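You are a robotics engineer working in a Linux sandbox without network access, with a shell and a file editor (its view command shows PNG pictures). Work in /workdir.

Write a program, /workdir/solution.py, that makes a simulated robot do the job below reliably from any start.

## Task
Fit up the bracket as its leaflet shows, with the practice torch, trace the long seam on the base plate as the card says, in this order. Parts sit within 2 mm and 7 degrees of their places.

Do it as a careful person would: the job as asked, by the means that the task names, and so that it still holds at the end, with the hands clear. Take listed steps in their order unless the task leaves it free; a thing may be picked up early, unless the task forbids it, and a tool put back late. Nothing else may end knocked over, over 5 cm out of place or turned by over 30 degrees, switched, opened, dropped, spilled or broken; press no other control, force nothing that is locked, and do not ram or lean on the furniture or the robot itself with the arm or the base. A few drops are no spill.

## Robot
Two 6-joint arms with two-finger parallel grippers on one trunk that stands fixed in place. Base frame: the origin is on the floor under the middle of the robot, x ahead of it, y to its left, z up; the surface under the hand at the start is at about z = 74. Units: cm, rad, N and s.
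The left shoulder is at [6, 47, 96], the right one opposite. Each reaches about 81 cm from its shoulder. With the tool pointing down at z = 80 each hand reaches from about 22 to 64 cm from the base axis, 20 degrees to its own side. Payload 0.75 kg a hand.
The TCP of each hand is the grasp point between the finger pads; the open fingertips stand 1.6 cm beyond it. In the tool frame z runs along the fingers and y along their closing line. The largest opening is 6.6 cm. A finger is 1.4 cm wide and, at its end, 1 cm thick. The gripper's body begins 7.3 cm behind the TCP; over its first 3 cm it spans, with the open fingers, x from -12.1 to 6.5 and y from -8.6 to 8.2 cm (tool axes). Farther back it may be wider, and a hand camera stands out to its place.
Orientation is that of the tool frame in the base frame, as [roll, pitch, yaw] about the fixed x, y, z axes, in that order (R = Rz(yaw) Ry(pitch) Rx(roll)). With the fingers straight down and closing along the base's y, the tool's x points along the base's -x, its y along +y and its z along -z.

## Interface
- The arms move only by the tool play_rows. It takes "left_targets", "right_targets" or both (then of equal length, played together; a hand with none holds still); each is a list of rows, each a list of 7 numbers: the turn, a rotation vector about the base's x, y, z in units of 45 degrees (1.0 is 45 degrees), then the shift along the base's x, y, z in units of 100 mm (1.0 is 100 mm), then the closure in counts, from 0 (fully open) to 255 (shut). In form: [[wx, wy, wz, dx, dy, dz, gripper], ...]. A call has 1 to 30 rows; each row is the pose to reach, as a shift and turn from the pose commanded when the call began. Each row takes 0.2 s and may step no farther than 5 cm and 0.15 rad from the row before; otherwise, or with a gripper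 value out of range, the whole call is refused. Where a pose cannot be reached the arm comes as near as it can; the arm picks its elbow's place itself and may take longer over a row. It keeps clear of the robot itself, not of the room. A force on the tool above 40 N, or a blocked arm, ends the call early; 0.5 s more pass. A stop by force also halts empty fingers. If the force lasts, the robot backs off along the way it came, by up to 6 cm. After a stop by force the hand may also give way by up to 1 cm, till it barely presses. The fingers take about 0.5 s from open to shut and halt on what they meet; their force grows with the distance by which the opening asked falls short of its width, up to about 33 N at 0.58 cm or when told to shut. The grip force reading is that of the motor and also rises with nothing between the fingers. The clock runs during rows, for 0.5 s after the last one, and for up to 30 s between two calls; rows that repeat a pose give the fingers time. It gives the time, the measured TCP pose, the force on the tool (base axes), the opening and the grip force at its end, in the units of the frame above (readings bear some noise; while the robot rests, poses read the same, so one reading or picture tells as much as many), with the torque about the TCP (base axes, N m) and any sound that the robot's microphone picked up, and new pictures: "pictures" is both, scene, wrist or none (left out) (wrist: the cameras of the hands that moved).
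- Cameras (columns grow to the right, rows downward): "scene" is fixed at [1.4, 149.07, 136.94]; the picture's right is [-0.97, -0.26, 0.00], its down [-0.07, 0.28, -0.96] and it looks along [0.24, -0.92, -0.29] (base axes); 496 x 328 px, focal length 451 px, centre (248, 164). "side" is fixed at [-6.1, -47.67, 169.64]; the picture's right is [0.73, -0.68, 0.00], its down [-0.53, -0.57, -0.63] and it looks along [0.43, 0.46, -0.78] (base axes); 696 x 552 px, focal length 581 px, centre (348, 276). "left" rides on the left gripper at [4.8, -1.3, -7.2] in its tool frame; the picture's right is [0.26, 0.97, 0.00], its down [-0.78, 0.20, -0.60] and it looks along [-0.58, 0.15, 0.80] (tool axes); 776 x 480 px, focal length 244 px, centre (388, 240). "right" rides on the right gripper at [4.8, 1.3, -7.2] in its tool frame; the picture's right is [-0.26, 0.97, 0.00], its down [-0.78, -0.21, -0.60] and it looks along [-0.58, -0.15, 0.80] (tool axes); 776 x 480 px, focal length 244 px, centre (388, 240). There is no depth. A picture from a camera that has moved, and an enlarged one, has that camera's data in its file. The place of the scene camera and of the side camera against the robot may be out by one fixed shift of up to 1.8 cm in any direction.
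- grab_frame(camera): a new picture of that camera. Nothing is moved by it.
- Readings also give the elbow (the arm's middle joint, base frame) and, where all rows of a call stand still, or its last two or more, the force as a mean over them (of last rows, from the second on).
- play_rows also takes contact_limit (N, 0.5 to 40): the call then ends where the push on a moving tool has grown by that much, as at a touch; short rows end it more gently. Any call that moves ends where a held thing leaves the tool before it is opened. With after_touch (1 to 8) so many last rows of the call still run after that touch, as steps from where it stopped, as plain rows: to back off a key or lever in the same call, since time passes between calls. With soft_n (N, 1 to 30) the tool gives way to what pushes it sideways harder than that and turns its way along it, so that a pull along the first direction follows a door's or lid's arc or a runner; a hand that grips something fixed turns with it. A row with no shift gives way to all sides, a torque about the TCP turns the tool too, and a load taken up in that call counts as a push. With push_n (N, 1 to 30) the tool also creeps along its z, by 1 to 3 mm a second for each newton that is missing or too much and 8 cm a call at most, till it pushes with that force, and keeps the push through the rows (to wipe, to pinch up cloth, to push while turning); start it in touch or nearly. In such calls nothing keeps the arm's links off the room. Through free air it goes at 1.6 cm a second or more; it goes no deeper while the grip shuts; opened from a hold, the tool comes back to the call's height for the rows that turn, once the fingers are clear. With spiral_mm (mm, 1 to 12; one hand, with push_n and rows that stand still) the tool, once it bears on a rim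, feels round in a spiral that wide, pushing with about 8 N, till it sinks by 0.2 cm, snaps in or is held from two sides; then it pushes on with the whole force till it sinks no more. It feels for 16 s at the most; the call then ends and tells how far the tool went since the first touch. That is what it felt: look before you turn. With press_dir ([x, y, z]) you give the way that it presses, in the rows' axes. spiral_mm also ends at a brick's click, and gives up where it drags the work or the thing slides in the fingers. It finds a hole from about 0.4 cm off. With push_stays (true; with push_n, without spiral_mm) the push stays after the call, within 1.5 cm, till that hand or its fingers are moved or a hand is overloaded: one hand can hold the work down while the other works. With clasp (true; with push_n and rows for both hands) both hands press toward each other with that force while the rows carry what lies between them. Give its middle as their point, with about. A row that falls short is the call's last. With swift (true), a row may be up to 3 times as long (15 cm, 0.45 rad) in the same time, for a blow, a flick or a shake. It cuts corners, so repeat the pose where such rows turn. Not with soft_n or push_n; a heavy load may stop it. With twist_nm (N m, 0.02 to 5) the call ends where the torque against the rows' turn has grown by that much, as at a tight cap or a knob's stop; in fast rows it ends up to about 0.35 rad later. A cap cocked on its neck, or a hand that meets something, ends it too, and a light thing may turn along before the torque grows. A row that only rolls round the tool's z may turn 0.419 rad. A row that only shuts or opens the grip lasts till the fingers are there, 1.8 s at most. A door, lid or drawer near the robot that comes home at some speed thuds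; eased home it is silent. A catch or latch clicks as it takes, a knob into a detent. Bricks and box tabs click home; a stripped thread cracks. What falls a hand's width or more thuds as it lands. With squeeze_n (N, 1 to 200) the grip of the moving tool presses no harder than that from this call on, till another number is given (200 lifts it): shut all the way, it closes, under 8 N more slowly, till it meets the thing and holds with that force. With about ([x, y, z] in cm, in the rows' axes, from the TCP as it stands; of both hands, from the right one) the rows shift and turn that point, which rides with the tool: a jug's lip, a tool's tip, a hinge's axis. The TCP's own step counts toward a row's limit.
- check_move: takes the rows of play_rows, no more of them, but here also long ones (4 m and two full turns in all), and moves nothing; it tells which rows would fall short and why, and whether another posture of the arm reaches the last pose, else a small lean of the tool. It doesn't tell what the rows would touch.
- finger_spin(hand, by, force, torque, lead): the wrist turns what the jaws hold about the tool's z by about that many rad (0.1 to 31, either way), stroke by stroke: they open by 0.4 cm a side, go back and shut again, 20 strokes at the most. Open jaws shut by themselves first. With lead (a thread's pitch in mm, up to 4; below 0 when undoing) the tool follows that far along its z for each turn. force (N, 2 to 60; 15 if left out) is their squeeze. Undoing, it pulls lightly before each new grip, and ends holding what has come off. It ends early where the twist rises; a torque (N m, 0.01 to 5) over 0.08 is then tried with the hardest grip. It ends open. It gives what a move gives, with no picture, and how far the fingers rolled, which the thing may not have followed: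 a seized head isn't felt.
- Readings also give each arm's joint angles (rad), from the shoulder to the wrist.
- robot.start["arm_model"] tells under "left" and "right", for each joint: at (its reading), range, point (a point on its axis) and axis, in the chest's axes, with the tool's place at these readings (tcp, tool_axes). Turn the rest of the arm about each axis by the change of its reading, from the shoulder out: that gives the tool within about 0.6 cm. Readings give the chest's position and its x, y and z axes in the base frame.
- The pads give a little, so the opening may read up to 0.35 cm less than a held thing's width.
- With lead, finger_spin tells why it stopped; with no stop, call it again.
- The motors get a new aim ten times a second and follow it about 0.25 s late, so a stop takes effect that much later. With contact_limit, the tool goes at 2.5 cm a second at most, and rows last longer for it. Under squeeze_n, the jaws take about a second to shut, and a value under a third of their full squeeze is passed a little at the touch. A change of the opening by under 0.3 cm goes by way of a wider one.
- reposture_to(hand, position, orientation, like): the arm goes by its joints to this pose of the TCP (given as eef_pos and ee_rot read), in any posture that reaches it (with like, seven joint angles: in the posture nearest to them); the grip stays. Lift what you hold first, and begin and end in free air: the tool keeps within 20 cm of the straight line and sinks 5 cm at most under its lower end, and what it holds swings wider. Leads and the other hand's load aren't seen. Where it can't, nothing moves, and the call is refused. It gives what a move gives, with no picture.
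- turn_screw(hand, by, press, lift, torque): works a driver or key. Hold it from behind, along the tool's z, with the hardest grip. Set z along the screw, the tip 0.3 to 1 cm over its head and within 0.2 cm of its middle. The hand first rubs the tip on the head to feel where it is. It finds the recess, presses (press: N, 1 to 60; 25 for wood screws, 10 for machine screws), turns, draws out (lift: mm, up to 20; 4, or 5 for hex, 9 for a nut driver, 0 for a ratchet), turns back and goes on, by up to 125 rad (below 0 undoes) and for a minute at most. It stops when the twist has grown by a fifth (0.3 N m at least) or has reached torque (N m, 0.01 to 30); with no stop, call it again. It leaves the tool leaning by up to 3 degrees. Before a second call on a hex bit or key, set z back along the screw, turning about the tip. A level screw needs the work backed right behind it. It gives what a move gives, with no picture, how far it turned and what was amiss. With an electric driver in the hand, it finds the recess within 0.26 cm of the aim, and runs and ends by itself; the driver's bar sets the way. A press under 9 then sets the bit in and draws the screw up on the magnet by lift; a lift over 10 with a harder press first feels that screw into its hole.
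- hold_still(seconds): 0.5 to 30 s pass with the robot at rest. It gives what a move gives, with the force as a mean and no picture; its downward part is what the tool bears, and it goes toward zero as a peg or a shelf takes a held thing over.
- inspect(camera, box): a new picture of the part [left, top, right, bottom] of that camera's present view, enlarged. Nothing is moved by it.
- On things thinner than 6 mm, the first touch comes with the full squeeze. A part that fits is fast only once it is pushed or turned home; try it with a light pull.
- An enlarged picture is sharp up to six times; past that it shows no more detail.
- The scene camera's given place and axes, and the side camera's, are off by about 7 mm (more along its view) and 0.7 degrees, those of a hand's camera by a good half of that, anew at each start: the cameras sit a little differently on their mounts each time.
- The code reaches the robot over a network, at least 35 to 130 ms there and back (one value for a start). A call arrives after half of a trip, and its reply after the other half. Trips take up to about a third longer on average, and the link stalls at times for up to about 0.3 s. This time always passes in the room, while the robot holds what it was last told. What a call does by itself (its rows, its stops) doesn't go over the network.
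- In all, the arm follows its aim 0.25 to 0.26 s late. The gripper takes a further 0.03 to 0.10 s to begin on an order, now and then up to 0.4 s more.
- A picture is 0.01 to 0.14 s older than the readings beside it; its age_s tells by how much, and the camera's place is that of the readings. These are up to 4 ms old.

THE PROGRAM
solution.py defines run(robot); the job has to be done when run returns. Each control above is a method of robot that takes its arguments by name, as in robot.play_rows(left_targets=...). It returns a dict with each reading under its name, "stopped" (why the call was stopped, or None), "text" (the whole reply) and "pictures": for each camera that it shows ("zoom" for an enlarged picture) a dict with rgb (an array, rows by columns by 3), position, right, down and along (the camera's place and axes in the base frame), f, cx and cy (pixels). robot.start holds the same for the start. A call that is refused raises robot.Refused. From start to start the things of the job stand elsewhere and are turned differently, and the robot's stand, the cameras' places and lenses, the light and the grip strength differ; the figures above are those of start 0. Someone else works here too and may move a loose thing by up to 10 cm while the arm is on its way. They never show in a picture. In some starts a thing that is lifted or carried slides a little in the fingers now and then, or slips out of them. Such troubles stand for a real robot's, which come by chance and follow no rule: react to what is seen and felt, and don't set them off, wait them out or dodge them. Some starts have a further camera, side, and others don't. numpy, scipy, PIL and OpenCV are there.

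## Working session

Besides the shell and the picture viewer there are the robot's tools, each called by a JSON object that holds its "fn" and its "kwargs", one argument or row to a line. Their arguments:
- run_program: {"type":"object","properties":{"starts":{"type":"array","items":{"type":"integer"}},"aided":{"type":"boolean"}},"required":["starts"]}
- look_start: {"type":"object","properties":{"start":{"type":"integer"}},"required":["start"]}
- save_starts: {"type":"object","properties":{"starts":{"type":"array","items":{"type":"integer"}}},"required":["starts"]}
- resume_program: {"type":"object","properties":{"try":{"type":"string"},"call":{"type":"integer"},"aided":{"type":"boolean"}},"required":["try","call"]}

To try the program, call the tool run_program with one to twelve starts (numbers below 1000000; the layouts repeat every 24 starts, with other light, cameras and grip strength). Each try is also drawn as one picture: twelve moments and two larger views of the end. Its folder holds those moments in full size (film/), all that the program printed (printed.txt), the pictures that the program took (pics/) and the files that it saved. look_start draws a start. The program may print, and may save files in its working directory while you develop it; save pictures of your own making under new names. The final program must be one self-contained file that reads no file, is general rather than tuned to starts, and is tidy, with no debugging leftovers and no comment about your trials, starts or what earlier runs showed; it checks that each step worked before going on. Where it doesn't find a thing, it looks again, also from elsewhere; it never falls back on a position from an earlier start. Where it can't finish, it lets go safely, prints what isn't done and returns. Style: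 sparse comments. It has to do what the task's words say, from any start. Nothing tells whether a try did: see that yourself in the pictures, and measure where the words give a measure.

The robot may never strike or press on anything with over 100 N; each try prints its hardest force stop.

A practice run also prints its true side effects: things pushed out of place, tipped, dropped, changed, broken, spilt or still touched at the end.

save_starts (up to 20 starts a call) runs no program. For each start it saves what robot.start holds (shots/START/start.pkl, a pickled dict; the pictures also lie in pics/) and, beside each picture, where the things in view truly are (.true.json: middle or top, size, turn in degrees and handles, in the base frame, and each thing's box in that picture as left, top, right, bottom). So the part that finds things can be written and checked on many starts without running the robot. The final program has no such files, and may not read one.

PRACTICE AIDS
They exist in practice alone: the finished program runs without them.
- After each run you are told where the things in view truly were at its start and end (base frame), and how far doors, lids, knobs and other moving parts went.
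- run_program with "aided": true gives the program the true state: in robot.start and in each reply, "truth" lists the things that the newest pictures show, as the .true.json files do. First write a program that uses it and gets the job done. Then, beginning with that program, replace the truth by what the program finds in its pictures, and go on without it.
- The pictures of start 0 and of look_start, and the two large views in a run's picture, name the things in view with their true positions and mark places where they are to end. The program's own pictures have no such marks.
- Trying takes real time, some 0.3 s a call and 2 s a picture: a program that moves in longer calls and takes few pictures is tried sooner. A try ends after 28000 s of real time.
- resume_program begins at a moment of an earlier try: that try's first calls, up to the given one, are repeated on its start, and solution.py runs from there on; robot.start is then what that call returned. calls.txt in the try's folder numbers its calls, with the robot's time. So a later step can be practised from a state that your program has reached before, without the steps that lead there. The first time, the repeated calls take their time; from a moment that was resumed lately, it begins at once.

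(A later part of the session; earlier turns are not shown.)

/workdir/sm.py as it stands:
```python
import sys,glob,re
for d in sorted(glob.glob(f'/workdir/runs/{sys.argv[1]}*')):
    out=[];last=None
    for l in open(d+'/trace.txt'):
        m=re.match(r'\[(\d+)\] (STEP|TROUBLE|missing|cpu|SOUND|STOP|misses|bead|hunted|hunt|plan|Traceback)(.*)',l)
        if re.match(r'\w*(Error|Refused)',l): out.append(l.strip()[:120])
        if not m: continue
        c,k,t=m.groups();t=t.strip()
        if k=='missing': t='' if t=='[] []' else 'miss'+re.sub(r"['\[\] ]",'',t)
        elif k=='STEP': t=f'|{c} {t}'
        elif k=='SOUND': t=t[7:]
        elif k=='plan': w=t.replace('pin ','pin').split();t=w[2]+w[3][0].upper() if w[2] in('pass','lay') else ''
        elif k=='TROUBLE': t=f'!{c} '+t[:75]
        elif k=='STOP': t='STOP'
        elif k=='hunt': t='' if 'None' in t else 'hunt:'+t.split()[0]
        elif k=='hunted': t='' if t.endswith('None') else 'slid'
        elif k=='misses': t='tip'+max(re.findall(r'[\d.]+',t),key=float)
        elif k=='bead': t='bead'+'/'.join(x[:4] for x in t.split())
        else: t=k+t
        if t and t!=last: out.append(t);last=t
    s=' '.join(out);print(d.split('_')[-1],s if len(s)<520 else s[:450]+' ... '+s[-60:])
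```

{"fn": "run_program", "kwargs": {
  "starts": [0,1,2,3,4,5]
}}

```text
start 0: the program ran to its end; ended at 1107 s after 539 calls; force stops 0; side effects: none; picture: runs/028_start0/film.png
truly, at the start (base frame, cm): base plate middle [39.8, -9.4, 74.9], turned -60.0 degrees; web plate middle [53.7, 16.4, 77.9], turned -88.0 degrees; small gusset middle [43.1, 19.2, 77.5], turned 2.0 degrees; end plate middle [43.8, 12.8, 78.2], turned 2.0 degrees; red lock pin middle [27.9, 25.5, 77.4], turned 150.0 degrees; red lock pin middle [62.2, 21.7, 76.2], turned 34.0 degrees; practice torch middle [46.5, -37.8, 76.4], turned -48.0 degrees; cream parts board middle [41.7, 15.9, 75.7], turned -88.0 degrees; torch run card middle [69.4, -32.9, 87.3], turned -98.0 degrees
truly, at the end (base frame, cm): base plate middle [51.6, -14.0, 77.1], turned -90.0 degrees; web plate middle [53.3, -13.5, 80.1], turned -90.0 degrees; small gusset middle [51.0, -8.2, 79.7], turned 0.0 degrees; end plate middle [51.7, -21.1, 80.4], turned 0.0 degrees; red lock pin middle [51.6, -4.3, 77.7], turned -130.0 degrees; red lock pin middle [51.6, -23.7, 77.6], turned 4.0 degrees; practice torch middle [39.8, -30.8, 75.5], turned -98.0 degrees; teal mailer left inner wall middle [38.6, -63.4, 74.1], turned to -0.0 degrees (shut 90.0, open 0.0); cream parts board middle [41.7, 15.9, 75.7], turned -88.0 degrees
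truly, parts that move: teal mailer left inner wall turns from 90 (shut) to 0 (open) degrees: -0 at the start, -0 to -0 on the way, -0 at the end; teal mailer left outer wall turns from 90 (shut) to 0 (open) degrees: -0 at the start, -0 to -0 on the way, -0 at the end; teal mailer left front ear turns from 90 (shut) to 0 (open) degrees: -0 at the start, -0 to -0 on the way, -0 at the end; teal mailer left back ear turns from 90 (shut) to 0 (open) degrees: 0 at the start, 0 to 0 on the way, 0 at the end; teal mailer left wall top turns from 90 (shut) to 0 (open) degrees: -0 at the start, -0 to -0 on the way, -0 at the end

start 1: the program ran to its end; ended at 1138 s after 571 calls; force stops 0; side effects: none; picture: runs/028_start1/film.png
truly, at the start (base frame, cm): base plate middle [42.2, 4.5, 76.7], turned -86.0 degrees; web plate middle [63.7, 5.9, 77.9], turned -86.0 degrees; small gusset middle [53.0, 8.4, 77.5], turned 4.0 degrees; end plate middle [53.9, 2.1, 78.2], turned 4.0 degrees; red lock pin middle [46.8, -12.1, 76.2], turned -128.0 degrees; red lock pin middle [43.6, -35.6, 76.2], turned 137.0 degrees; practice torch middle [41.6, -27.1, 75.5], turned -81.0 degrees; torch run card middle [71.0, -44.2, 87.3], turned -106.0 degrees; cream parts board middle [51.7, 5.1, 75.7], turned -86.0 degrees
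truly, at the end (base frame, cm): base plate middle [56.6, -24.0, 77.1], turned -90.0 degrees; web plate middle [58.2, -23.6, 80.1], turned -90.0 degrees; small gusset middle [56.0, -18.2, 79.7], turned 0.0 degrees; end plate middle [56.6, -31.1, 80.4], turned 1.0 degrees; red lock pin middle [56.6, -33.7, 77.6], turned -76.0 degrees; red lock pin middle [56.6, -14.3, 77.7], turned -98.0 degrees; practice torch middle [32.1, -6.5, 75.5], turned 0.0 degrees
truly, parts that move: teal mailer left inner wall turns from 90 (shut) to 0 (open) degrees: -0 at the start, -0 to -0 on the way, -0 at the end; teal mailer left wall top turns from 90 (shut) to 0 (open) degrees: -0 at the start, -0 to -0 on the way, -0 at the end; teal mailer left outer wall turns from 90 (shut) to 0 (open) degrees: -0 at the start, -0 to -0 on the way, -0 at the end

start 2: the program ran to its end; ended at 601 s after 607 calls; force stops 0; side effects: none; picture: runs/028_start2/film.png
truly, at the start (base frame, cm): base plate middle [33.0, 23.1, 76.7], turned -90.0 degrees; web plate middle [54.5, 23.1, 77.9], turned -90.0 degrees; small gusset middle [44.0, 26.3, 77.5], turned 0.0 degrees; end plate middle [44.5, 19.9, 78.2], turned 0.0 degrees; red lock pin middle [49.3, 7.0, 74.9], turned 0.0 degrees; red lock pin middle [58.7, -10.6, 76.2], turned 36.0 degrees; practice torch middle [40.4, -11.6, 76.1], turned 72.0 degrees; cream parts board middle [42.5, 23.1, 75.7], turned -90.0 degrees; leaflet middle [78.2, 13.2, 87.3], turned -91.0 degrees
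truly, at the end (base frame, cm): base plate middle [51.6, -8.9, 77.1], turned -90.0 degrees; web plate middle [54.5, 23.1, 77.9], turned -90.0 degrees; small gusset middle [44.0, 26.3, 77.5], turned 0.0 degrees; end plate middle [44.5, 19.9, 78.2], turned 0.0 degrees; red lock pin middle [49.3, 7.0, 74.9], turned 0.0 degrees; red lock pin middle [51.6, -18.7, 77.6], turned 89.0 degrees; practice torch middle [35.8, -8.9, 75.5], turned 0.0 degrees; cream parts board middle [42.5, 23.1, 75.7], turned -90.0 degrees; teal mailer left inner wall middle [38.6, -58.4, 74.1], turned to -0.0 degrees (shut 90.0, open 0.0); teal mailer left wall top middle [38.6, -61.5, 74.1], turned to -0.0 degrees (shut 90.0, open 0.0); teal mailer left outer wall middle [38.6, -64.7, 74.1], turned to -0.0 degrees (shut 90.0, open 0.0); teal mailer left front ear middle [30.7, -65.8, 74.1], turned to -0.0 degrees (shut 90.0, open 0.0)
truly, parts that move: teal mailer left inner wall turns from 90 (shut) to 0 (open) degrees: -0 at the start, -0 to -0 on the way, -0 at the end; teal mailer left wall top turns from 90 (shut) to 0 (open) degrees: -0 at the start, -0 to -0 on the way, -0 at the end; teal mailer left outer wall turns from 90 (shut) to 0 (open) degrees: -0 at the start, -0 to -0 on the way, -0 at the end; teal mailer left front ear turns from 90 (shut) to 0 (open) degrees: -0 at the start, -0 to -0 on the way, -0 at the end
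Not done: pin 1, web, gusset, end, seam

start 3: the program ran to its end; ended at 936 s after 462 calls; force stops 0; side effects: none; picture: runs/028_start3/film.png
truly, at the start (base frame, cm): base plate middle [35.7, 23.4, 76.7], turned -81.0 degrees; web plate middle [56.9, 26.7, 77.9], turned -81.0 degrees; small gusset middle [46.1, 28.2, 77.5], turned 9.0 degrees; end plate middle [47.5, 22.0, 78.2], turned 9.0 degrees; red lock pin middle [56.0, 15.4, 77.4], turned -164.0 degrees; red lock pin middle [27.4, -0.6, 76.2], turned -39.0 degrees; practice torch middle [42.5, -39.1, 75.5], turned -165.0 degrees; torch run card middle [69.3, -27.1, 87.3], turned -73.0 degrees; teal mailer left inner wall middle [33.6, -53.4, 74.1], turned to -0.0 degrees (shut 90.0, open 0.0); teal mailer left wall top middle [33.6, -56.5, 74.1], turned to -0.0 degrees (shut 90.0, open 0.0)
truly, at the end (base frame, cm): base plate middle [46.6, -4.1, 77.1], turned -90.0 degrees; web plate middle [48.2, -3.7, 80.1], turned -90.0 degrees; small gusset middle [46.1, 1.7, 79.7], turned 0.0 degrees; end plate middle [46.6, -11.1, 80.4], turned 0.0 degrees; red lock pin middle [46.6, 5.7, 77.6], turned -162.0 degrees; red lock pin middle [46.6, -13.7, 77.6], turned -63.0 degrees; practice torch middle [34.7, -7.6, 75.5], turned 0.0 degrees; teal mailer left inner wall middle [33.6, -53.4, 74.1], turned to -0.0 degrees (shut 90.0, open 0.0); teal mailer left wall top middle [33.6, -56.5, 74.1], turned to -0.0 degrees (shut 90.0, open 0.0); cream parts board middle [45.1, 24.9, 75.7], turned -81.0 degrees; teal mailer left outer wall middle [33.6, -59.7, 74.1], turned to -0.0 degrees (shut 90.0, open 0.0); teal mailer left back ear middle [41.5, -60.8, 74.1], turned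 to 0.0 degrees (shut 90.0, open 0.0); teal mailer left front ear middle [25.7, -60.8, 74.1], turned to -0.0 degrees (shut 90.0, open 0.0); teal mailer left lid wing middle [49.6, -61.7, 74.1], turned to 0.0 degrees (shut 90.0, open 0.0)
truly, parts that move: teal mailer left inner wall turns from 90 (shut) to 0 (open) degrees: -0 at the start, -0 to -0 on the way, -0 at the end; teal mailer left wall top turns from 90 (shut) to 0 (open) degrees: -0 at the start, -0 to -0 on the way, -0 at the end; teal mailer left outer wall turns from 90 (shut) to 0 (open) degrees: -0 at the start, -0 to -0 on the way, -0 at the end; teal mailer left back ear turns from 90 (shut) to 0 (open) degrees: 0 at the start, 0 to 0 on the way, 0 at the end; teal mailer left front ear turns from 90 (shut) to 0 (open) degrees: -0 at the start, -0 to -0 on the way, -0 at the end; teal mailer left lid wing turns from 90 (shut) to 0 (open) degrees: 0 at the start, 0 to 0 on the way, 0 at the end; teal mailer lid turns from 90 (shut) to 0 (open) degrees: -0 at the start, -0 to -0 on the way, -0 at the end; teal mailer back wall turns from 90 (shut) to 0 (open) degrees: -0 at the start, -0 to -0 on the way, -0 at the end

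start 4: the program ran to its end; ended at 826 s after 473 calls; force stops 0; side effects: none; picture: runs/028_start4/film.png
truly, at the start (base frame, cm): base plate middle [32.5, 2.2, 76.7], turned -82.0 degrees; web plate middle [53.8, 5.3, 77.9], turned -82.0 degrees; small gusset middle [43.0, 7.0, 77.5], turned 8.0 degrees; end plate middle [44.3, 0.7, 78.2], turned 8.0 degrees; red lock pin middle [50.7, -18.6, 77.2], turned 140.0 degrees; red lock pin middle [42.4, -25.3, 76.2], turned 131.0 degrees; practice torch middle [46.8, -39.9, 75.5], turned -88.0 degrees; cream parts board middle [41.9, 3.6, 75.7], turned -82.0 degrees; leaflet middle [73.2, -3.4, 87.3], turned -89.0 degrees; torch run card middle [71.2, -53.4, 87.3], turned -90.0 degrees
truly, at the end (base frame, cm): base plate middle [51.7, -24.0, 77.1], turned -90.0 degrees; web plate middle [53.3, -23.5, 80.1], turned -90.0 degrees; small gusset middle [51.1, -18.1, 79.7], turned 0.0 degrees; end plate middle [51.7, -31.1, 80.4], turned 0.0 degrees; red lock pin middle [51.6, -33.7, 77.6], turned -112.0 degrees; red lock pin middle [51.6, -14.3, 77.6], turned 106.0 degrees; practice torch middle [46.8, -39.9, 75.5], turned -87.0 degrees
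truly, parts that move: teal mailer left inner wall turns from 90 (shut) to 0 (open) degrees: -0 at the start, -0 to -0 on the way, -0 at the end; teal mailer left outer wall turns from 90 (shut) to 0 (open) degrees: -0 at the start, -0 to -0 on the way, -0 at the end; teal mailer left lid wing turns from 90 (shut) to 0 (open) degrees: 0 at the start, 0 to 0 on the way, 0 at the end; teal mailer left front ear turns from 90 (shut) to 0 (open) degrees: -0 at the start, -0 to -0 on the way, -0 at the end; teal mailer left back ear turns from 90 (shut) to 0 (open) degrees: 0 at the start, 0 to 0 on the way, 0 at the end; teal mailer left wall top turns from 90 (shut) to 0 (open) degrees: -0 at the start, -0 to -0 on the way, -0 at the end

start 5: the program ran to its end; ended at 1000 s after 779 calls; force stops 0; side effects: none; picture: runs/028_start5/film.png
truly, at the start (base frame, cm): base plate middle [37.1, -11.8, 74.8], turned -137.0 degrees; web plate middle [56.8, 14.0, 77.9], turned -92.0 degrees; small gusset middle [46.5, 17.6, 77.5], turned -2.0 degrees; end plate middle [46.7, 11.2, 78.2], turned -2.0 degrees; red lock pin middle [51.6, 29.1, 76.2], turned 76.0 degrees; red lock pin middle [54.9, -19.2, 77.2], turned 72.0 degrees; practice torch middle [37.8, -22.6, 75.8], turned 121.0 degrees; cream parts board middle [44.9, 14.4, 75.7], turned -92.0 degrees
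truly, at the end (base frame, cm): base plate middle [51.6, -14.0, 77.1], turned -90.0 degrees; web plate middle [53.1, -13.6, 80.1], turned -90.0 degrees; small gusset middle [51.0, -8.1, 79.7], turned 0.0 degrees; end plate middle [50.9, 5.3, 75.4], turned 34.0 degrees; red lock pin middle [51.6, -4.3, 77.6], turned 137.0 degrees; red lock pin middle [51.6, -23.7, 77.6], turned 128.0 degrees; practice torch middle [57.1, -40.6, 75.5], turned 129.0 degrees; teal mailer left inner wall middle [38.6, -63.4, 74.1], turned to -0.0 degrees (shut 90.0, open 0.0); teal mailer left wall top middle [38.6, -66.5, 74.1], turned to -0.0 degrees (shut 90.0, open 0.0)
truly, parts that move: teal mailer left inner wall turns from 90 (shut) to 0 (open) degrees: -0 at the start, -0 to -0 on the way, -0 at the end; teal mailer left wall top turns from 90 (shut) to 0 (open) degrees: -0 at the start, -0 to -0 on the way, -0 at the end; teal mailer left outer wall turns from 90 (shut) to 0 (open) degrees: -0 at the start, -0 to -0 on the way, -0 at the end; teal mailer left lid wing turns from 90 (shut) to 0 (open) degrees: 0 at the start, 0 to 0 on the way, 0 at the end; teal mailer left back ear turns from 90 (shut) to 0 (open) degrees: 0 at the start, 0 to 0 on the way, 0 at the end; teal mailer left front ear turns from 90 (shut) to 0 (open) degrees: -0 at the start, -0 to -0 on the way, -0 at the end; teal mailer lid turns from 90 (shut) to 0 (open) degrees: -0 at the start, -0 to -0 on the way, -0 at the end
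Not done: end, seam
```

```bash
cd /workdir && ls && wc -l src/*.py && python3 sm.py 028
```

```text
bead.py
dims.py
dv.py
ed.py
errs.py
ex
fr.py
jl.py
mk.py
ov.py
pics
runs
s1.py
shots
sm.py
solution.py
src
start0
sv.py
t1.py
t2.py
t3.py
t4.py
t5.py
t6.py
t7.py
t8.py
tools.py
tor.py
why.py
z.py
   199 src/a_geom.py
   140 src/b_models.py
   123 src/c_arm.py
    93 src/d_belief.py
   281 src/e_vision.py
    53 src/f_body.py
   260 src/g_rig.py
    98 src/h_eyes.py
    85 src/j_grasps.py
   165 src/k_plan.py
   328 src/m_skills.py
   181 src/n_survey.py
   217 src/p_job.py
    39 src/x_base.py
   132 src/y_dev.py
  2394 total
start0 misspin1 |64 base |131 pin 0 snap |174 pin 1 layR snap |246 web passR |302 gusset passR |370 end |414 seam tip0.32 bead1.0/1.0 cpu411
start1 missrest,pin1 missrest |71 base passR |126 pin 0 snap |169 pin 1 snap |214 web passR hunt:web slid |275 gusset passR |333 end hunt:end slid |370 seam tip0.39 bead1.0/1.0 passL hunt:torch slid |456 web |469 seam tip0.38 bead0.0/0.0 cpu252
start2 |49 base passR |136 pin 0 snap |183 pin 1 !183 Trouble('no way to bring the pin 1 to its place') |225 pin 1 !225 Trouble('no way to bring the pin 1 to its place') |263 pin 1 !263 Trouble('no way to bring the pin 1 to its place') hunt:right |301 pin 1 !301 Trouble('no way to bring the pin 1 to its place') |339 pin 1 !339 Trouble('no way to bring the pin 1 to its place') |377 pin 1 !377 Trouble('no way to bring the pin 1 to its place') hunt:right | ... 605 Trouble('no way to bring the pin 1 to its place') cpu253
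start3 missboard,base,web,end,gusset,pin0,pin1 misspin1 |80 base |118 pin 0 snap |157 pin 0 snap |202 web |240 gusset |276 end passR |335 seam tip0.36 bead1.0/1.0 passL cpu217
start4 |50 base |117 pin 0 snap |158 pin 1 hunt:pin slid snap |197 web passR |272 gusset |318 end |359 seam tip0.31 bead1.0/1.0 cpu191
start5 |52 base |148 pin 0 snap |196 pin 0 snap |239 web passR |304 gusset passR |366 end STOP !383 Trouble('the right arm was stopped: stopped in row 9 (right hand): the held !388 Lost('end') |435 end !435 Trouble('no way to bring the end to its place') |473 end !473 Trouble('no way to bring the end to its place') |511 end !511 Trouble('no way to bring the end to its place') |549 end !549 Trouble('no way to bring the end to its place') |587 end !587 Tr ...  !777 Trouble('no way to bring the end to its place') cpu335
```

```bash
cd /workdir && cat src/p_job.py src/n_survey.py
```

```text
# ---------------------------------------------------------------- the job

Seat = namedtuple('Seat', 'parent pose depth away')
SEATS = {'base': Seat('jig', pose([0, 0, BLOCK_TOP + 0.3]), 0.8, np.zeros(3)),
         'web': Seat('base', pose([-0.4, 1.6, 0.3]), 0.6, np.zeros(3)),
         'gusset': Seat('base', pose([-5.8, -0.65, 0.3], ACROSS), 0.6, -EY),
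         'end': Seat('base', pose([7.14, 0, 0.3], ACROSS), 0.6, EX)}
PIN_SEATS = [Seat('base', pose([x, 0, 0.3]), 2.0, np.zeros(3)) for x in PIN_HOLES]
SEAM = np.array([[-5.55, 1.35, 0.3], [6.89, 1.35, 0.3]])
BEAD = grid(np.arange(-4, 5.4, 0.15), [1.2], [0.45])
ORDER = ('base', 'pin 0', 'pin 1', 'web', 'gusset', 'end')
OVER_JIG = Shape().solid(grid((-13, 13), (-5.2, 5.2), (1.2, 12)), None)


def seats_of(name):
    return PIN_SEATS if kind_of(name) == 'pin' else [SEATS[name]]


def seat_runs(name, seat):
    seated = seat.pose @ like_poses(kind_of(name))
    return np.stack([seated, shifted(seated, seat.away + EZ * (seat.depth + 1.5))], 1)


def seam_runs():
    """Poses of the torch on the base plate from the gusset to the end plate, for each slope and each roll about the nozzle."""
    tips = np.linspace(*SEAM + [[0.65, -0.19, 0.19], [-0.65, -0.19, 0.19]], 3)
    runs = []
    for slope, roll in itertools.product(rad([40, 45, 50]), rad(np.arange(0, 360, 15))):
        middle = rot(-EX * (slope - np.pi / 4)) @ rot(NOZZLE * roll)
        side = np.cross(middle @ NOZZLE, EX)
        runs.append([pose(tip, rot(side * lean) @ middle) @ pose(-TIP) for tip, lean in zip(tips, rad([-21, 0, 21]))])
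    return np.array(runs)


class Job(Survey):
    def __init__(self, robot):
        super().__init__(robot)
        self.traced = False

    def clear_seam_runs(self):
        runs = self.where('base') @ seam_runs()
        body = SKINS['torch'][norm(SKINS['torch'] - TIP, axis=1) > 7]
        return runs[distances(apply(runs, body), self.scenery(['torch']), 2).min((1, 2)) > 1.2]

    def bead(self, cameras):
        """Which points of the seam the cameras see, and which of them show the yellow bead."""
        seen, yellow = np.zeros((2, len(BEAD)), bool)
        for picture in self.close_ups(cameras, apply(self.where('base'), BEAD), 3):
            if self.take_in(picture).get('base', 0) >= 0.6:
                points = apply(self.where('base', picture.camera + ' camera'), BEAD + np.array([0, -0.1, 0.1])[:, None, None] * [0, 1, 1])
                clear = picture.shows(points[0]) & ~np.any([hidden(points[0], shape, T, margin + 0.1)
                                                            for _, (shape, T, margin) in self.screens(picture.camera)], 0)
                paint = cv2.remap(tint_of(picture.blurred(1), YELLOW), picture.pixels(points).astype('f4'), None, cv2.INTER_LINEAR)
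                seen, yellow = seen | clear, yellow | clear & (paint.max(0) > 0.4)
        return seen, yellow

    def trace(self):
        hand, run = self.bring('torch', self.clear_seam_runs, False)
        first, last = (self.where(None, 'base') @ T @ pose(TIP) for T in run[::2])
        tips = np.concatenate([[first], between(first, last, 72)])
        cameras = [hand, other(hand), 'side']

        def tool(tip, standoff=0.0):
            return self.where('base') @ tip @ pose(-TIP - standoff * NOZZLE) @ self.where(hand, 'torch')

        def look():
            self.find_in_hand('torch', cameras, apply(self.where('torch'), [TIP, TIP - 5 * NOZZLE]))
            note('tip', apply(self.where('torch', 'base'), TIP))
            return apply(self.where('torch', 'base'), TIP)

        self.reach(hand, tool(first, 5))
        sweep = [part for q in self.joints(hand, tool(tips[::18])) for part in self.arm_bulk(hand, q=q)]
        self.watch(other(hand), apply(self.where('base'), tips[::8, :3, 3]), ['torch'], sweep)
        self.look(hand)
        self.look(other(hand))
        for attempt in range(3):
            for standoff in (2.0, 0.8):
                look()
                self.slide(hand, tool(first, standoff), 0.25)
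            look()
            point = apply(self.where('torch', hand), TIP)
            self.settle(hand, tool(first, 0.4), point, 0.1, 1)
            self.slide(hand, tool(first), 0.1)
            self.settle(hand, tool(first), point, 0.1, 1)
            misses = [look()[1:] - SEAM[0, 1:]]
            for part in np.split(tips[1:], [20, 42, 64]):
                self.play(hand, self.joints(hand, tool(part)), rest=len(part) < 10, learn=True)
                misses.append(look()[1:] - SEAM[0, 1:])
            self.slide(hand, tool(last, 4), 0.2)
            note('misses', norm(misses, axis=1))
            seen, yellow = self.bead(cameras)
            if not seen.all():
                self.watch(other(hand), apply(self.where('base'), BEAD[~seen]), sweep=sweep)
                seen, yellow = np.array([seen, yellow]) | self.bead([other(hand)])
            note('bead', seen.mean(), yellow.mean())
            if (yellow == seen).all() and (seen.all() or norm(misses, axis=1).max() < 0.42):
                return self.check_plates(hand)
            self.play(hand, self.joints(hand, tool(tips[::-3], 4)))
        raise Trouble('the bead has gaps')

    def put_down(self, name, home=None):
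        """Lay a thing back where it was, if the hand can do that directly, or else on a free part of the table."""
        if home is not None:
            step, cost = self.plan(name, with_lift(home[None]))
            if step.action == 'finish' and np.isfinite(cost):
                return self.lay(name, step.hand, home)
        places = self.free_places(name)
        hand, run = self.bring(name, lambda: with_lift(places))
        self.lay(name, hand, run[0])

    def height_in(self, name, seat):
        """How high a part stands over its seat; infinite where it is not in it."""
        if self.belief.parent[name] in HANDS:
            return np.inf
        T = inv(seat.pose) @ self.where(name, seat.parent)
        turn = np.arccos(min(T[2, 2], 1)) if kind_of(name) == 'pin' else norm(rotvec(T[:3, :3]))
        if norm(T[:2, 3]) > 0.3 or turn > 0.3 or abs(T[2, 3]) > 1.6:
            return np.inf
        return max(apply(T, x * EX)[2] for x in shape_of(name).corners[:, 0])

    def seated(self, name):
        if name in PLATES:
            return self.height_in(name, SEATS[name]) < 0.19 and self.where(name, 'base')[2, 2] > np.cos(0.06)
        return any(self.height_in(name, seat) < 0.25 for seat in seats_of(name))

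    def make_way(self, name):
        """Take off the jig the loose things that are in a part's way."""
        space = [(OVER_JIG, self.where('jig'))]
        for thing in PARTS:
            if thing != name and (thing == 'torch' or min(self.height_in(thing, seat) for seat in seats_of(thing)) > 2):
                if distances(apply(self.where(thing), SKINS[kind_of(thing)]), space, 1, 0).min() < 0:
                    self.put_down(thing)

    def fit_pin(self):
        """Press home a pin that stands in its hole, or else set the one that is easier to start with."""
        pins, holes = [name for name in PARTS if kind_of(name) == 'pin'], list(PIN_SEATS)
        for name, seat in itertools.product(list(pins), PIN_SEATS):
            if self.height_in(name, seat) < 2:
                if not self.seated(name):
                    return self.press(name)
                pins.remove(name)
                holes = [hole for hole in holes if hole is not seat]
        costs = np.array([[min(self.plan(name, self.where('base') @ seat_runs(name, seat))[1], 99) for seat in holes] for name in pins])
        i, j = np.unravel_index((1.01 * costs + costs[::-1, ::-1]).argmin(), costs.shape)
        self.make_way(pins[i])
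        self.seat(pins[i], holes[j])

    def undone(self):
        steps = [name for name in ORDER if name not in self.things or not self.seated(name)]
        return steps + ['seam'] * (not self.traced)

    def next_step(self):
        step = self.undone()[0]
        note('STEP', step)
        self.traced = False
        for name in filter(None, map(self.held, HANDS)):
            if kind_of(name) != {'seam': 'torch'}.get(step, kind_of(step)):
                self.put_down(name)
        if step == 'seam':
            home = None if self.belief.parent['torch'] in HANDS else self.where('torch')
            self.trace()
            self.traced = True
            self.put_down('torch', home)
        elif kind_of(step) == 'pin':
            self.fit_pin()
        else:
            if step in PLATES and self.height_in(step, SEATS[step]) < 0.3:
                self.straighten(step, self.where('base') @ SEATS[step].pose)
            if not self.seated(step):
                self.make_way(step)
                self.seat(step, SEATS[step])

    def draw_back(self):
        """After a mishap: open the hands that hold nothing, and raise both from what they are near."""
        for hand, arm in self.arms.items():
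            if self.room(hand, arm.q[None], self.skin(hand), self.obstacles(hand)) < 1:
                with contextlib.suppress(Trouble):
                    self.slide(hand, shifted(self.where(hand), LIFT * EZ) if self.held(hand) else backed(self.where(hand)), 0.5)

    def work(self):
        for hand in HANDS:
            self.go_to_lookout(hand, *LOOKOUTS[0][hand])
            self.calibrate(hand)
        for _ in range(12):
            try:
                self.survey()
                if not self.undone() and not any(map(self.held, HANDS)):
                    return
                for _ in range(10):
                    if self.undone():
                        self.next_step()
                for name in filter(None, map(self.held, HANDS)):
                    self.put_down(name)
            except Trouble as trouble:
                note('TROUBLE', repr(trouble))
                self.draw_back()

    def leave(self):
        """Lay down what the hands still hold, and take them away."""
        for hand in HANDS:
            with contextlib.suppress(Trouble):
                if self.held(hand):
                    self.put_down(self.held(hand))
                self.park(hand)


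def run(robot):
    job = Job(robot)
    try:
        job.work()
    except (Trouble, robot.Refused) as trouble:
        print('Stopped:', trouble)
    job.leave()
    if job.undone():
        print('Not done:', ', '.join(job.undone()))


# ---------------------------------------------------------------- finding the things

PARTS = ('torch', 'base', 'web', 'end', 'gusset', 'pin 0', 'pin 1')
GRAIN = {'jig': 1.8, 'board': 2.2, 'rest': 1.3, 'leaflet': 3, 'card': 3, 'torch': 1.6, 'base': 1.3, 'web': 1.2,
         'gusset': 0.7, 'end': 0.8, 'pin': 0.7}
HALF_TURNS = np.concatenate([spun(EZ, [0, np.pi]), spun(EZ, [0, np.pi]) @ spun(EX, np.pi)])
# Where each hand's camera goes, and the point that it looks at.
LOOKOUTS = [{'left': ([17, 12, 119], [44, -2, 74]), 'right': ([17, -20, 119], [43, -14, 74])},
            {'left': ([20, 26, 116], [46, 22, 74]), 'right': ([24, -8, 116], [48, 8, 74])},
            {'left': ([20, 4, 116], [60, -20, 78]), 'right': ([20, -36, 116], [52, -38, 78])},
            {'left': ([42, 34, 116], [52, 12, 74]), 'right': ([40, -44, 116], [48, -24, 74])},
            {'left': ([32, 10, 112], [58, 8, 74]), 'right': ([16, -24, 110], [34, -12, 74])}]


class Survey(Hands):
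    def __init__(self, robot):
        super().__init__(robot)
        self.hints = {}

    def go_to_lookout(self, hand, eye, target):
        along = unit(np.subtract(target, eye))
        camera = pose(eye, tool_axes(along, np.cross(along, np.cross(EZ, along)))) @ spun(EX, rad(-27))
        if not self.held(hand) and self.arms[hand].width < MOST_OPEN - 0.5:
            self.shape_hand(hand, MOST_OPEN)
        self.reach(hand, camera @ self.where(hand, hand + ' camera'))

    def clues(self, picture):
        """What a picture shows besides the robot and the things that are known."""
        eye = self.where(picture.camera + ' camera')
        columns, rows = (np.arange(2, size, 5) for size in picture.size)
        rays = picture.rays(grid(rows, columns)[:, ::-1])
        points = rays * ((eye[2, 3] - TABLE - 4.5) / np.maximum(-rays @ eye[2, :3], 0.05))[:, None]
        free, unexplained = np.ones(len(points), bool), np.ones(picture.size[::-1], 'u1')
        for name, (shape, T, margin) in self.screens(picture.camera):
            free[free] = ~hidden(points[free], shape, T, margin)
            if name in self.things:
                for u, v in picture.pixels(apply(T, edges_in_view(picture, shape, T, [], 1500)[:, :3])):
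                    cv2.circle(unexplained, (round(u), round(v)), 2, 0, -1)
        free = cv2.resize(free.reshape(len(rows), -1).astype('f4'), picture.size.tolist())
        return Clues(picture, eye, free, unexplained)

    def scatter(self, kind, low, high, step):
        """Random ways for a thing to lie with its middle over a box, clear of what is known."""
        loose, rng, corners = kind not in FIXTURES, self.rng, SHAPES[kind].corners
        rests, turn = (np.array(RESTS[kind]), np.pi) if loose else (np.eye(4)[None], 1.0)
        size = norm(np.ptp(corners, axis=0))
        count = int(np.clip(np.prod(np.subtract(high, low)[:2]) * len(rests) * turn * size / step ** 3, 12000, 300000))
        leans = rng.normal(size=(3000, 3)) * (rng.uniform(size=(3000, 1)) < 0.3 * loose) * min(0.4, 3 / size)
        turns = spun(EZ, rng.uniform(-turn, turn, 3000) - np.pi / 2) @ pose(R=rot(leans)) @ rests[rng.integers(len(rests), size=3000)]
        turns[:, 2, 3] -= apply(turns, corners)[..., 2].min(1)
        places = shifted(turns[rng.integers(3000, size=count)], rng.uniform(low, high, (count, 3)))
        middles = apply(places, corners.mean(0))
        twins = [norm(middles - self.outline(name).mean(0), axis=1) > 1.7 for name in self.things if kind_of(name) == kind]
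        return places[np.all([distances(middles, self.scenery(), 0, 0) > -0.5] + twins, 0)]

    def start_at(self, name, T, camera):
        """Believe a thing to be about where that camera seems to see it."""
        kind, eye, belief = kind_of(name), camera + ' camera', self.belief
        seen = inv(self.where(eye)) @ T
        belief.put(name, eye, seen, 0.08, GRAIN[kind] / 2.5)
        belief.loosen(name, 0, [0, 0, 2], pose(R=seen[:3, :3].T @ turn_onto(EZ, unit(seen[:3, 3]))))
        belief.attach(name, None)
        level = (adjoint(pose(-T[:3, 3])) @ belief.frame(name)[1])[[0, 1, 5]]
        belief.measure(level, np.zeros(3), np.array([1e-3, 1e-3, 0.02] if kind in FIXTURES else [0.3, 0.3, 1]))

    def rests(self, name):
        """Whether a thing would stand on something without cutting into it."""
        return name in FIXTURES or -0.45 < distances(apply(self.where(name), SKINS[kind_of(name)]), self.scenery(), 1).min() < 0.6

    def adopt(self, name, options, pictures, parent=None):
        """Keep the pose that the pictures bear out best: two of them, or one for a known place on a parent.
        Gives the best share that any picture had."""
        before, best, most = self.belief.saved(), (0, None), None
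        for T in options if pictures else []:
            if parent:
                self.belief.put(name, parent, T, 0.02, 0.1)
                self.doubt(name)
            else:
                self.start_at(name, T, pictures[0].camera)
            shares = [self.observe(picture, [name]).get(name) for picture in pictures]
            shares = sorted((share for share in shares if share is not None), reverse=True)
            note('trial', name, self.where(name)[:3, 3], self.where(name)[2, :3], np.array(shares), self.rests(name))
            most = max(shares[:1] + [most or 0]) if shares else most
            borne = shares[:1] >= [0.62] if parent else shares[1:2] >= [0.5] and shares[0] >= 0.62 and self.rests(name)
            if borne and sum(shares) > best[0]:
                best = sum(shares), self.belief.saved()
            self.belief.restore(before)
        if best[0]:
            self.belief.restore(best[1])
            self.things.append(name)
            self.ground(name)
        return most

    def find(self, name, overviews, cameras):
        """Search the overviews for a thing, then close-ups of the likeliest spots."""
        kind, lift = kind_of(name), 0 if name in FIXTURES else 1.2
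        step, far = GRAIN[kind], 92 if name in ('leaflet', 'card') else 72
        places = self.scatter(kind, [22, -66, TABLE], [far, 52, TABLE + lift], step)
        places, merits = search([self.clues(picture) for picture in overviews], kind, places, step, self.rng)
        note('search', name, [(T[:2, 3].round().tolist(), round(float(m), 2)) for T, m in zip(places, merits)][:5])
        middle = [SHAPES[kind].corners.mean(0)]
        for T in places[distinct(places, merits - max(0.16, 0.6 * merits[0]), middle, 3, 3)]:
            pictures, options = self.close_ups(cameras, apply(T, SHAPES[kind].corners), 3), [T]
            if lift and pictures:
                spot = np.r_[apply(T, CENTRE_OF_MASS[kind])[:2], TABLE + 1.4]
                near = self.scatter(kind, spot - [1.5, 1.5, 1.4], spot + [1.5, 1.5, 1.4], step / 2)
                options, fine = search([self.clues(picture) for picture in pictures], kind, near, step / 2, self.rng)
                note('fine', fine[:6])
                options = options[fine >= 0.8 * fine[0]][:4]
            share = self.adopt(name, options, pictures)
            if name in self.things:
                return
            if (share or 0) >= 0.62:
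                self.hints.setdefault(name, apply(T, middle)[0])

    def missing_at_home(self, name, cameras):
        """Look where a part was put, or where it belongs on the board. Tells whether it is seen not to be there."""
        if name in self.placed:
            parent, options = self.placed[name].parent, self.placed[name].pose[None]
        elif name in ON_BOARD and name not in self.taken:
            parent, options = 'board', ON_BOARD[name] @ HALF_TURNS[:{'base': 4, 'web': 1}.get(name, 2)]
        else:
            return True
        if parent not in self.things:
            return False
        pictures = self.close_ups(cameras, apply(self.where(parent) @ options[0], shape_of(name).corners), 3)
        share = self.adopt(name, options, pictures, parent)
        return share is not None and name not in self.things

    def forget(self, name):
        self.things.remove(name)
        self.hints[name] = apply(self.where(name), shape_of(name).corners.mean(0)) * [1, 1, 0] + (TABLE + 2) * EZ
        for child in [child for child in self.things if self.belief.parent[child] == name]:
            self.belief.attach(child, None)

    def look_round(self, doubted, insist):
        """From where the hands are: check the doubted things and search for the missing ones."""
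        overviews = [self.picture(camera) for camera in self.lenses if camera != 'scene']
        for picture in overviews[1::-1]:
            if 'jig' not in self.things:
                self.find('jig', [picture], sorted(self.lenses, key=lambda camera: camera != picture.camera))
        sure = [name for name in self.things if name in FIXTURES]
        overviews = [picture for picture in overviews if max(self.observe(picture, sure).values(), default=0) >= 0.5]
        cameras = [picture.camera for picture in overviews]
        for name in list(doubted):
            self.doubt(name)
            share = self.study(name, cameras)
            if share is not None:
                doubted.remove(name)
                if share < 0.55:
                    self.forget(name)
                else:
                    self.ground(name)
        wanted = [name for name in FIXTURES + PARTS if name not in self.things and cameras]
        for name in [name for name in wanted if name in FIXTURES]:
            self.find(name, overviews, cameras)
        for name in [name for name in wanted if name in PARTS and (self.missing_at_home(name, cameras) or insist)]:
            if name not in self.things:
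                self.find(name, overviews, cameras)

    def survey(self):
        """Look over the table, from one place after another, till each thing is found or seen to be still there."""
        doubted = [name for name in self.things if name != 'jig' and self.belief.parent[name] not in HANDS]
        lookouts = itertools.cycle(LOOKOUTS)
        for attempt in range(10):
            hints = [name for name in self.hints if name in PARTS and name not in self.things]
            if hints and attempt % 2 and (attempt > 4 or {'card', 'leaflet'} <= set(self.things)):
                points = self.hints.pop(hints[0]) + grid((-4, 0, 4), (-4, 0, 4), (1,))
                for hand in HANDS:
                    self.watch(hand, points, floor=TABLE + 8, stay=False)
            else:
                for hand, (eye, target) in next(lookouts).items():
                    self.go_to_lookout(hand, eye, target)
            self.look_round(doubted, attempt > 3)
            missing = [name for name in FIXTURES + PARTS if name not in self.things]
            note('missing', missing, doubted)
            if not (missing + doubted if attempt < 4 else set(missing) & {'jig', *PARTS}):
                return
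        raise Trouble('not found: ' + ', '.join(missing))
```

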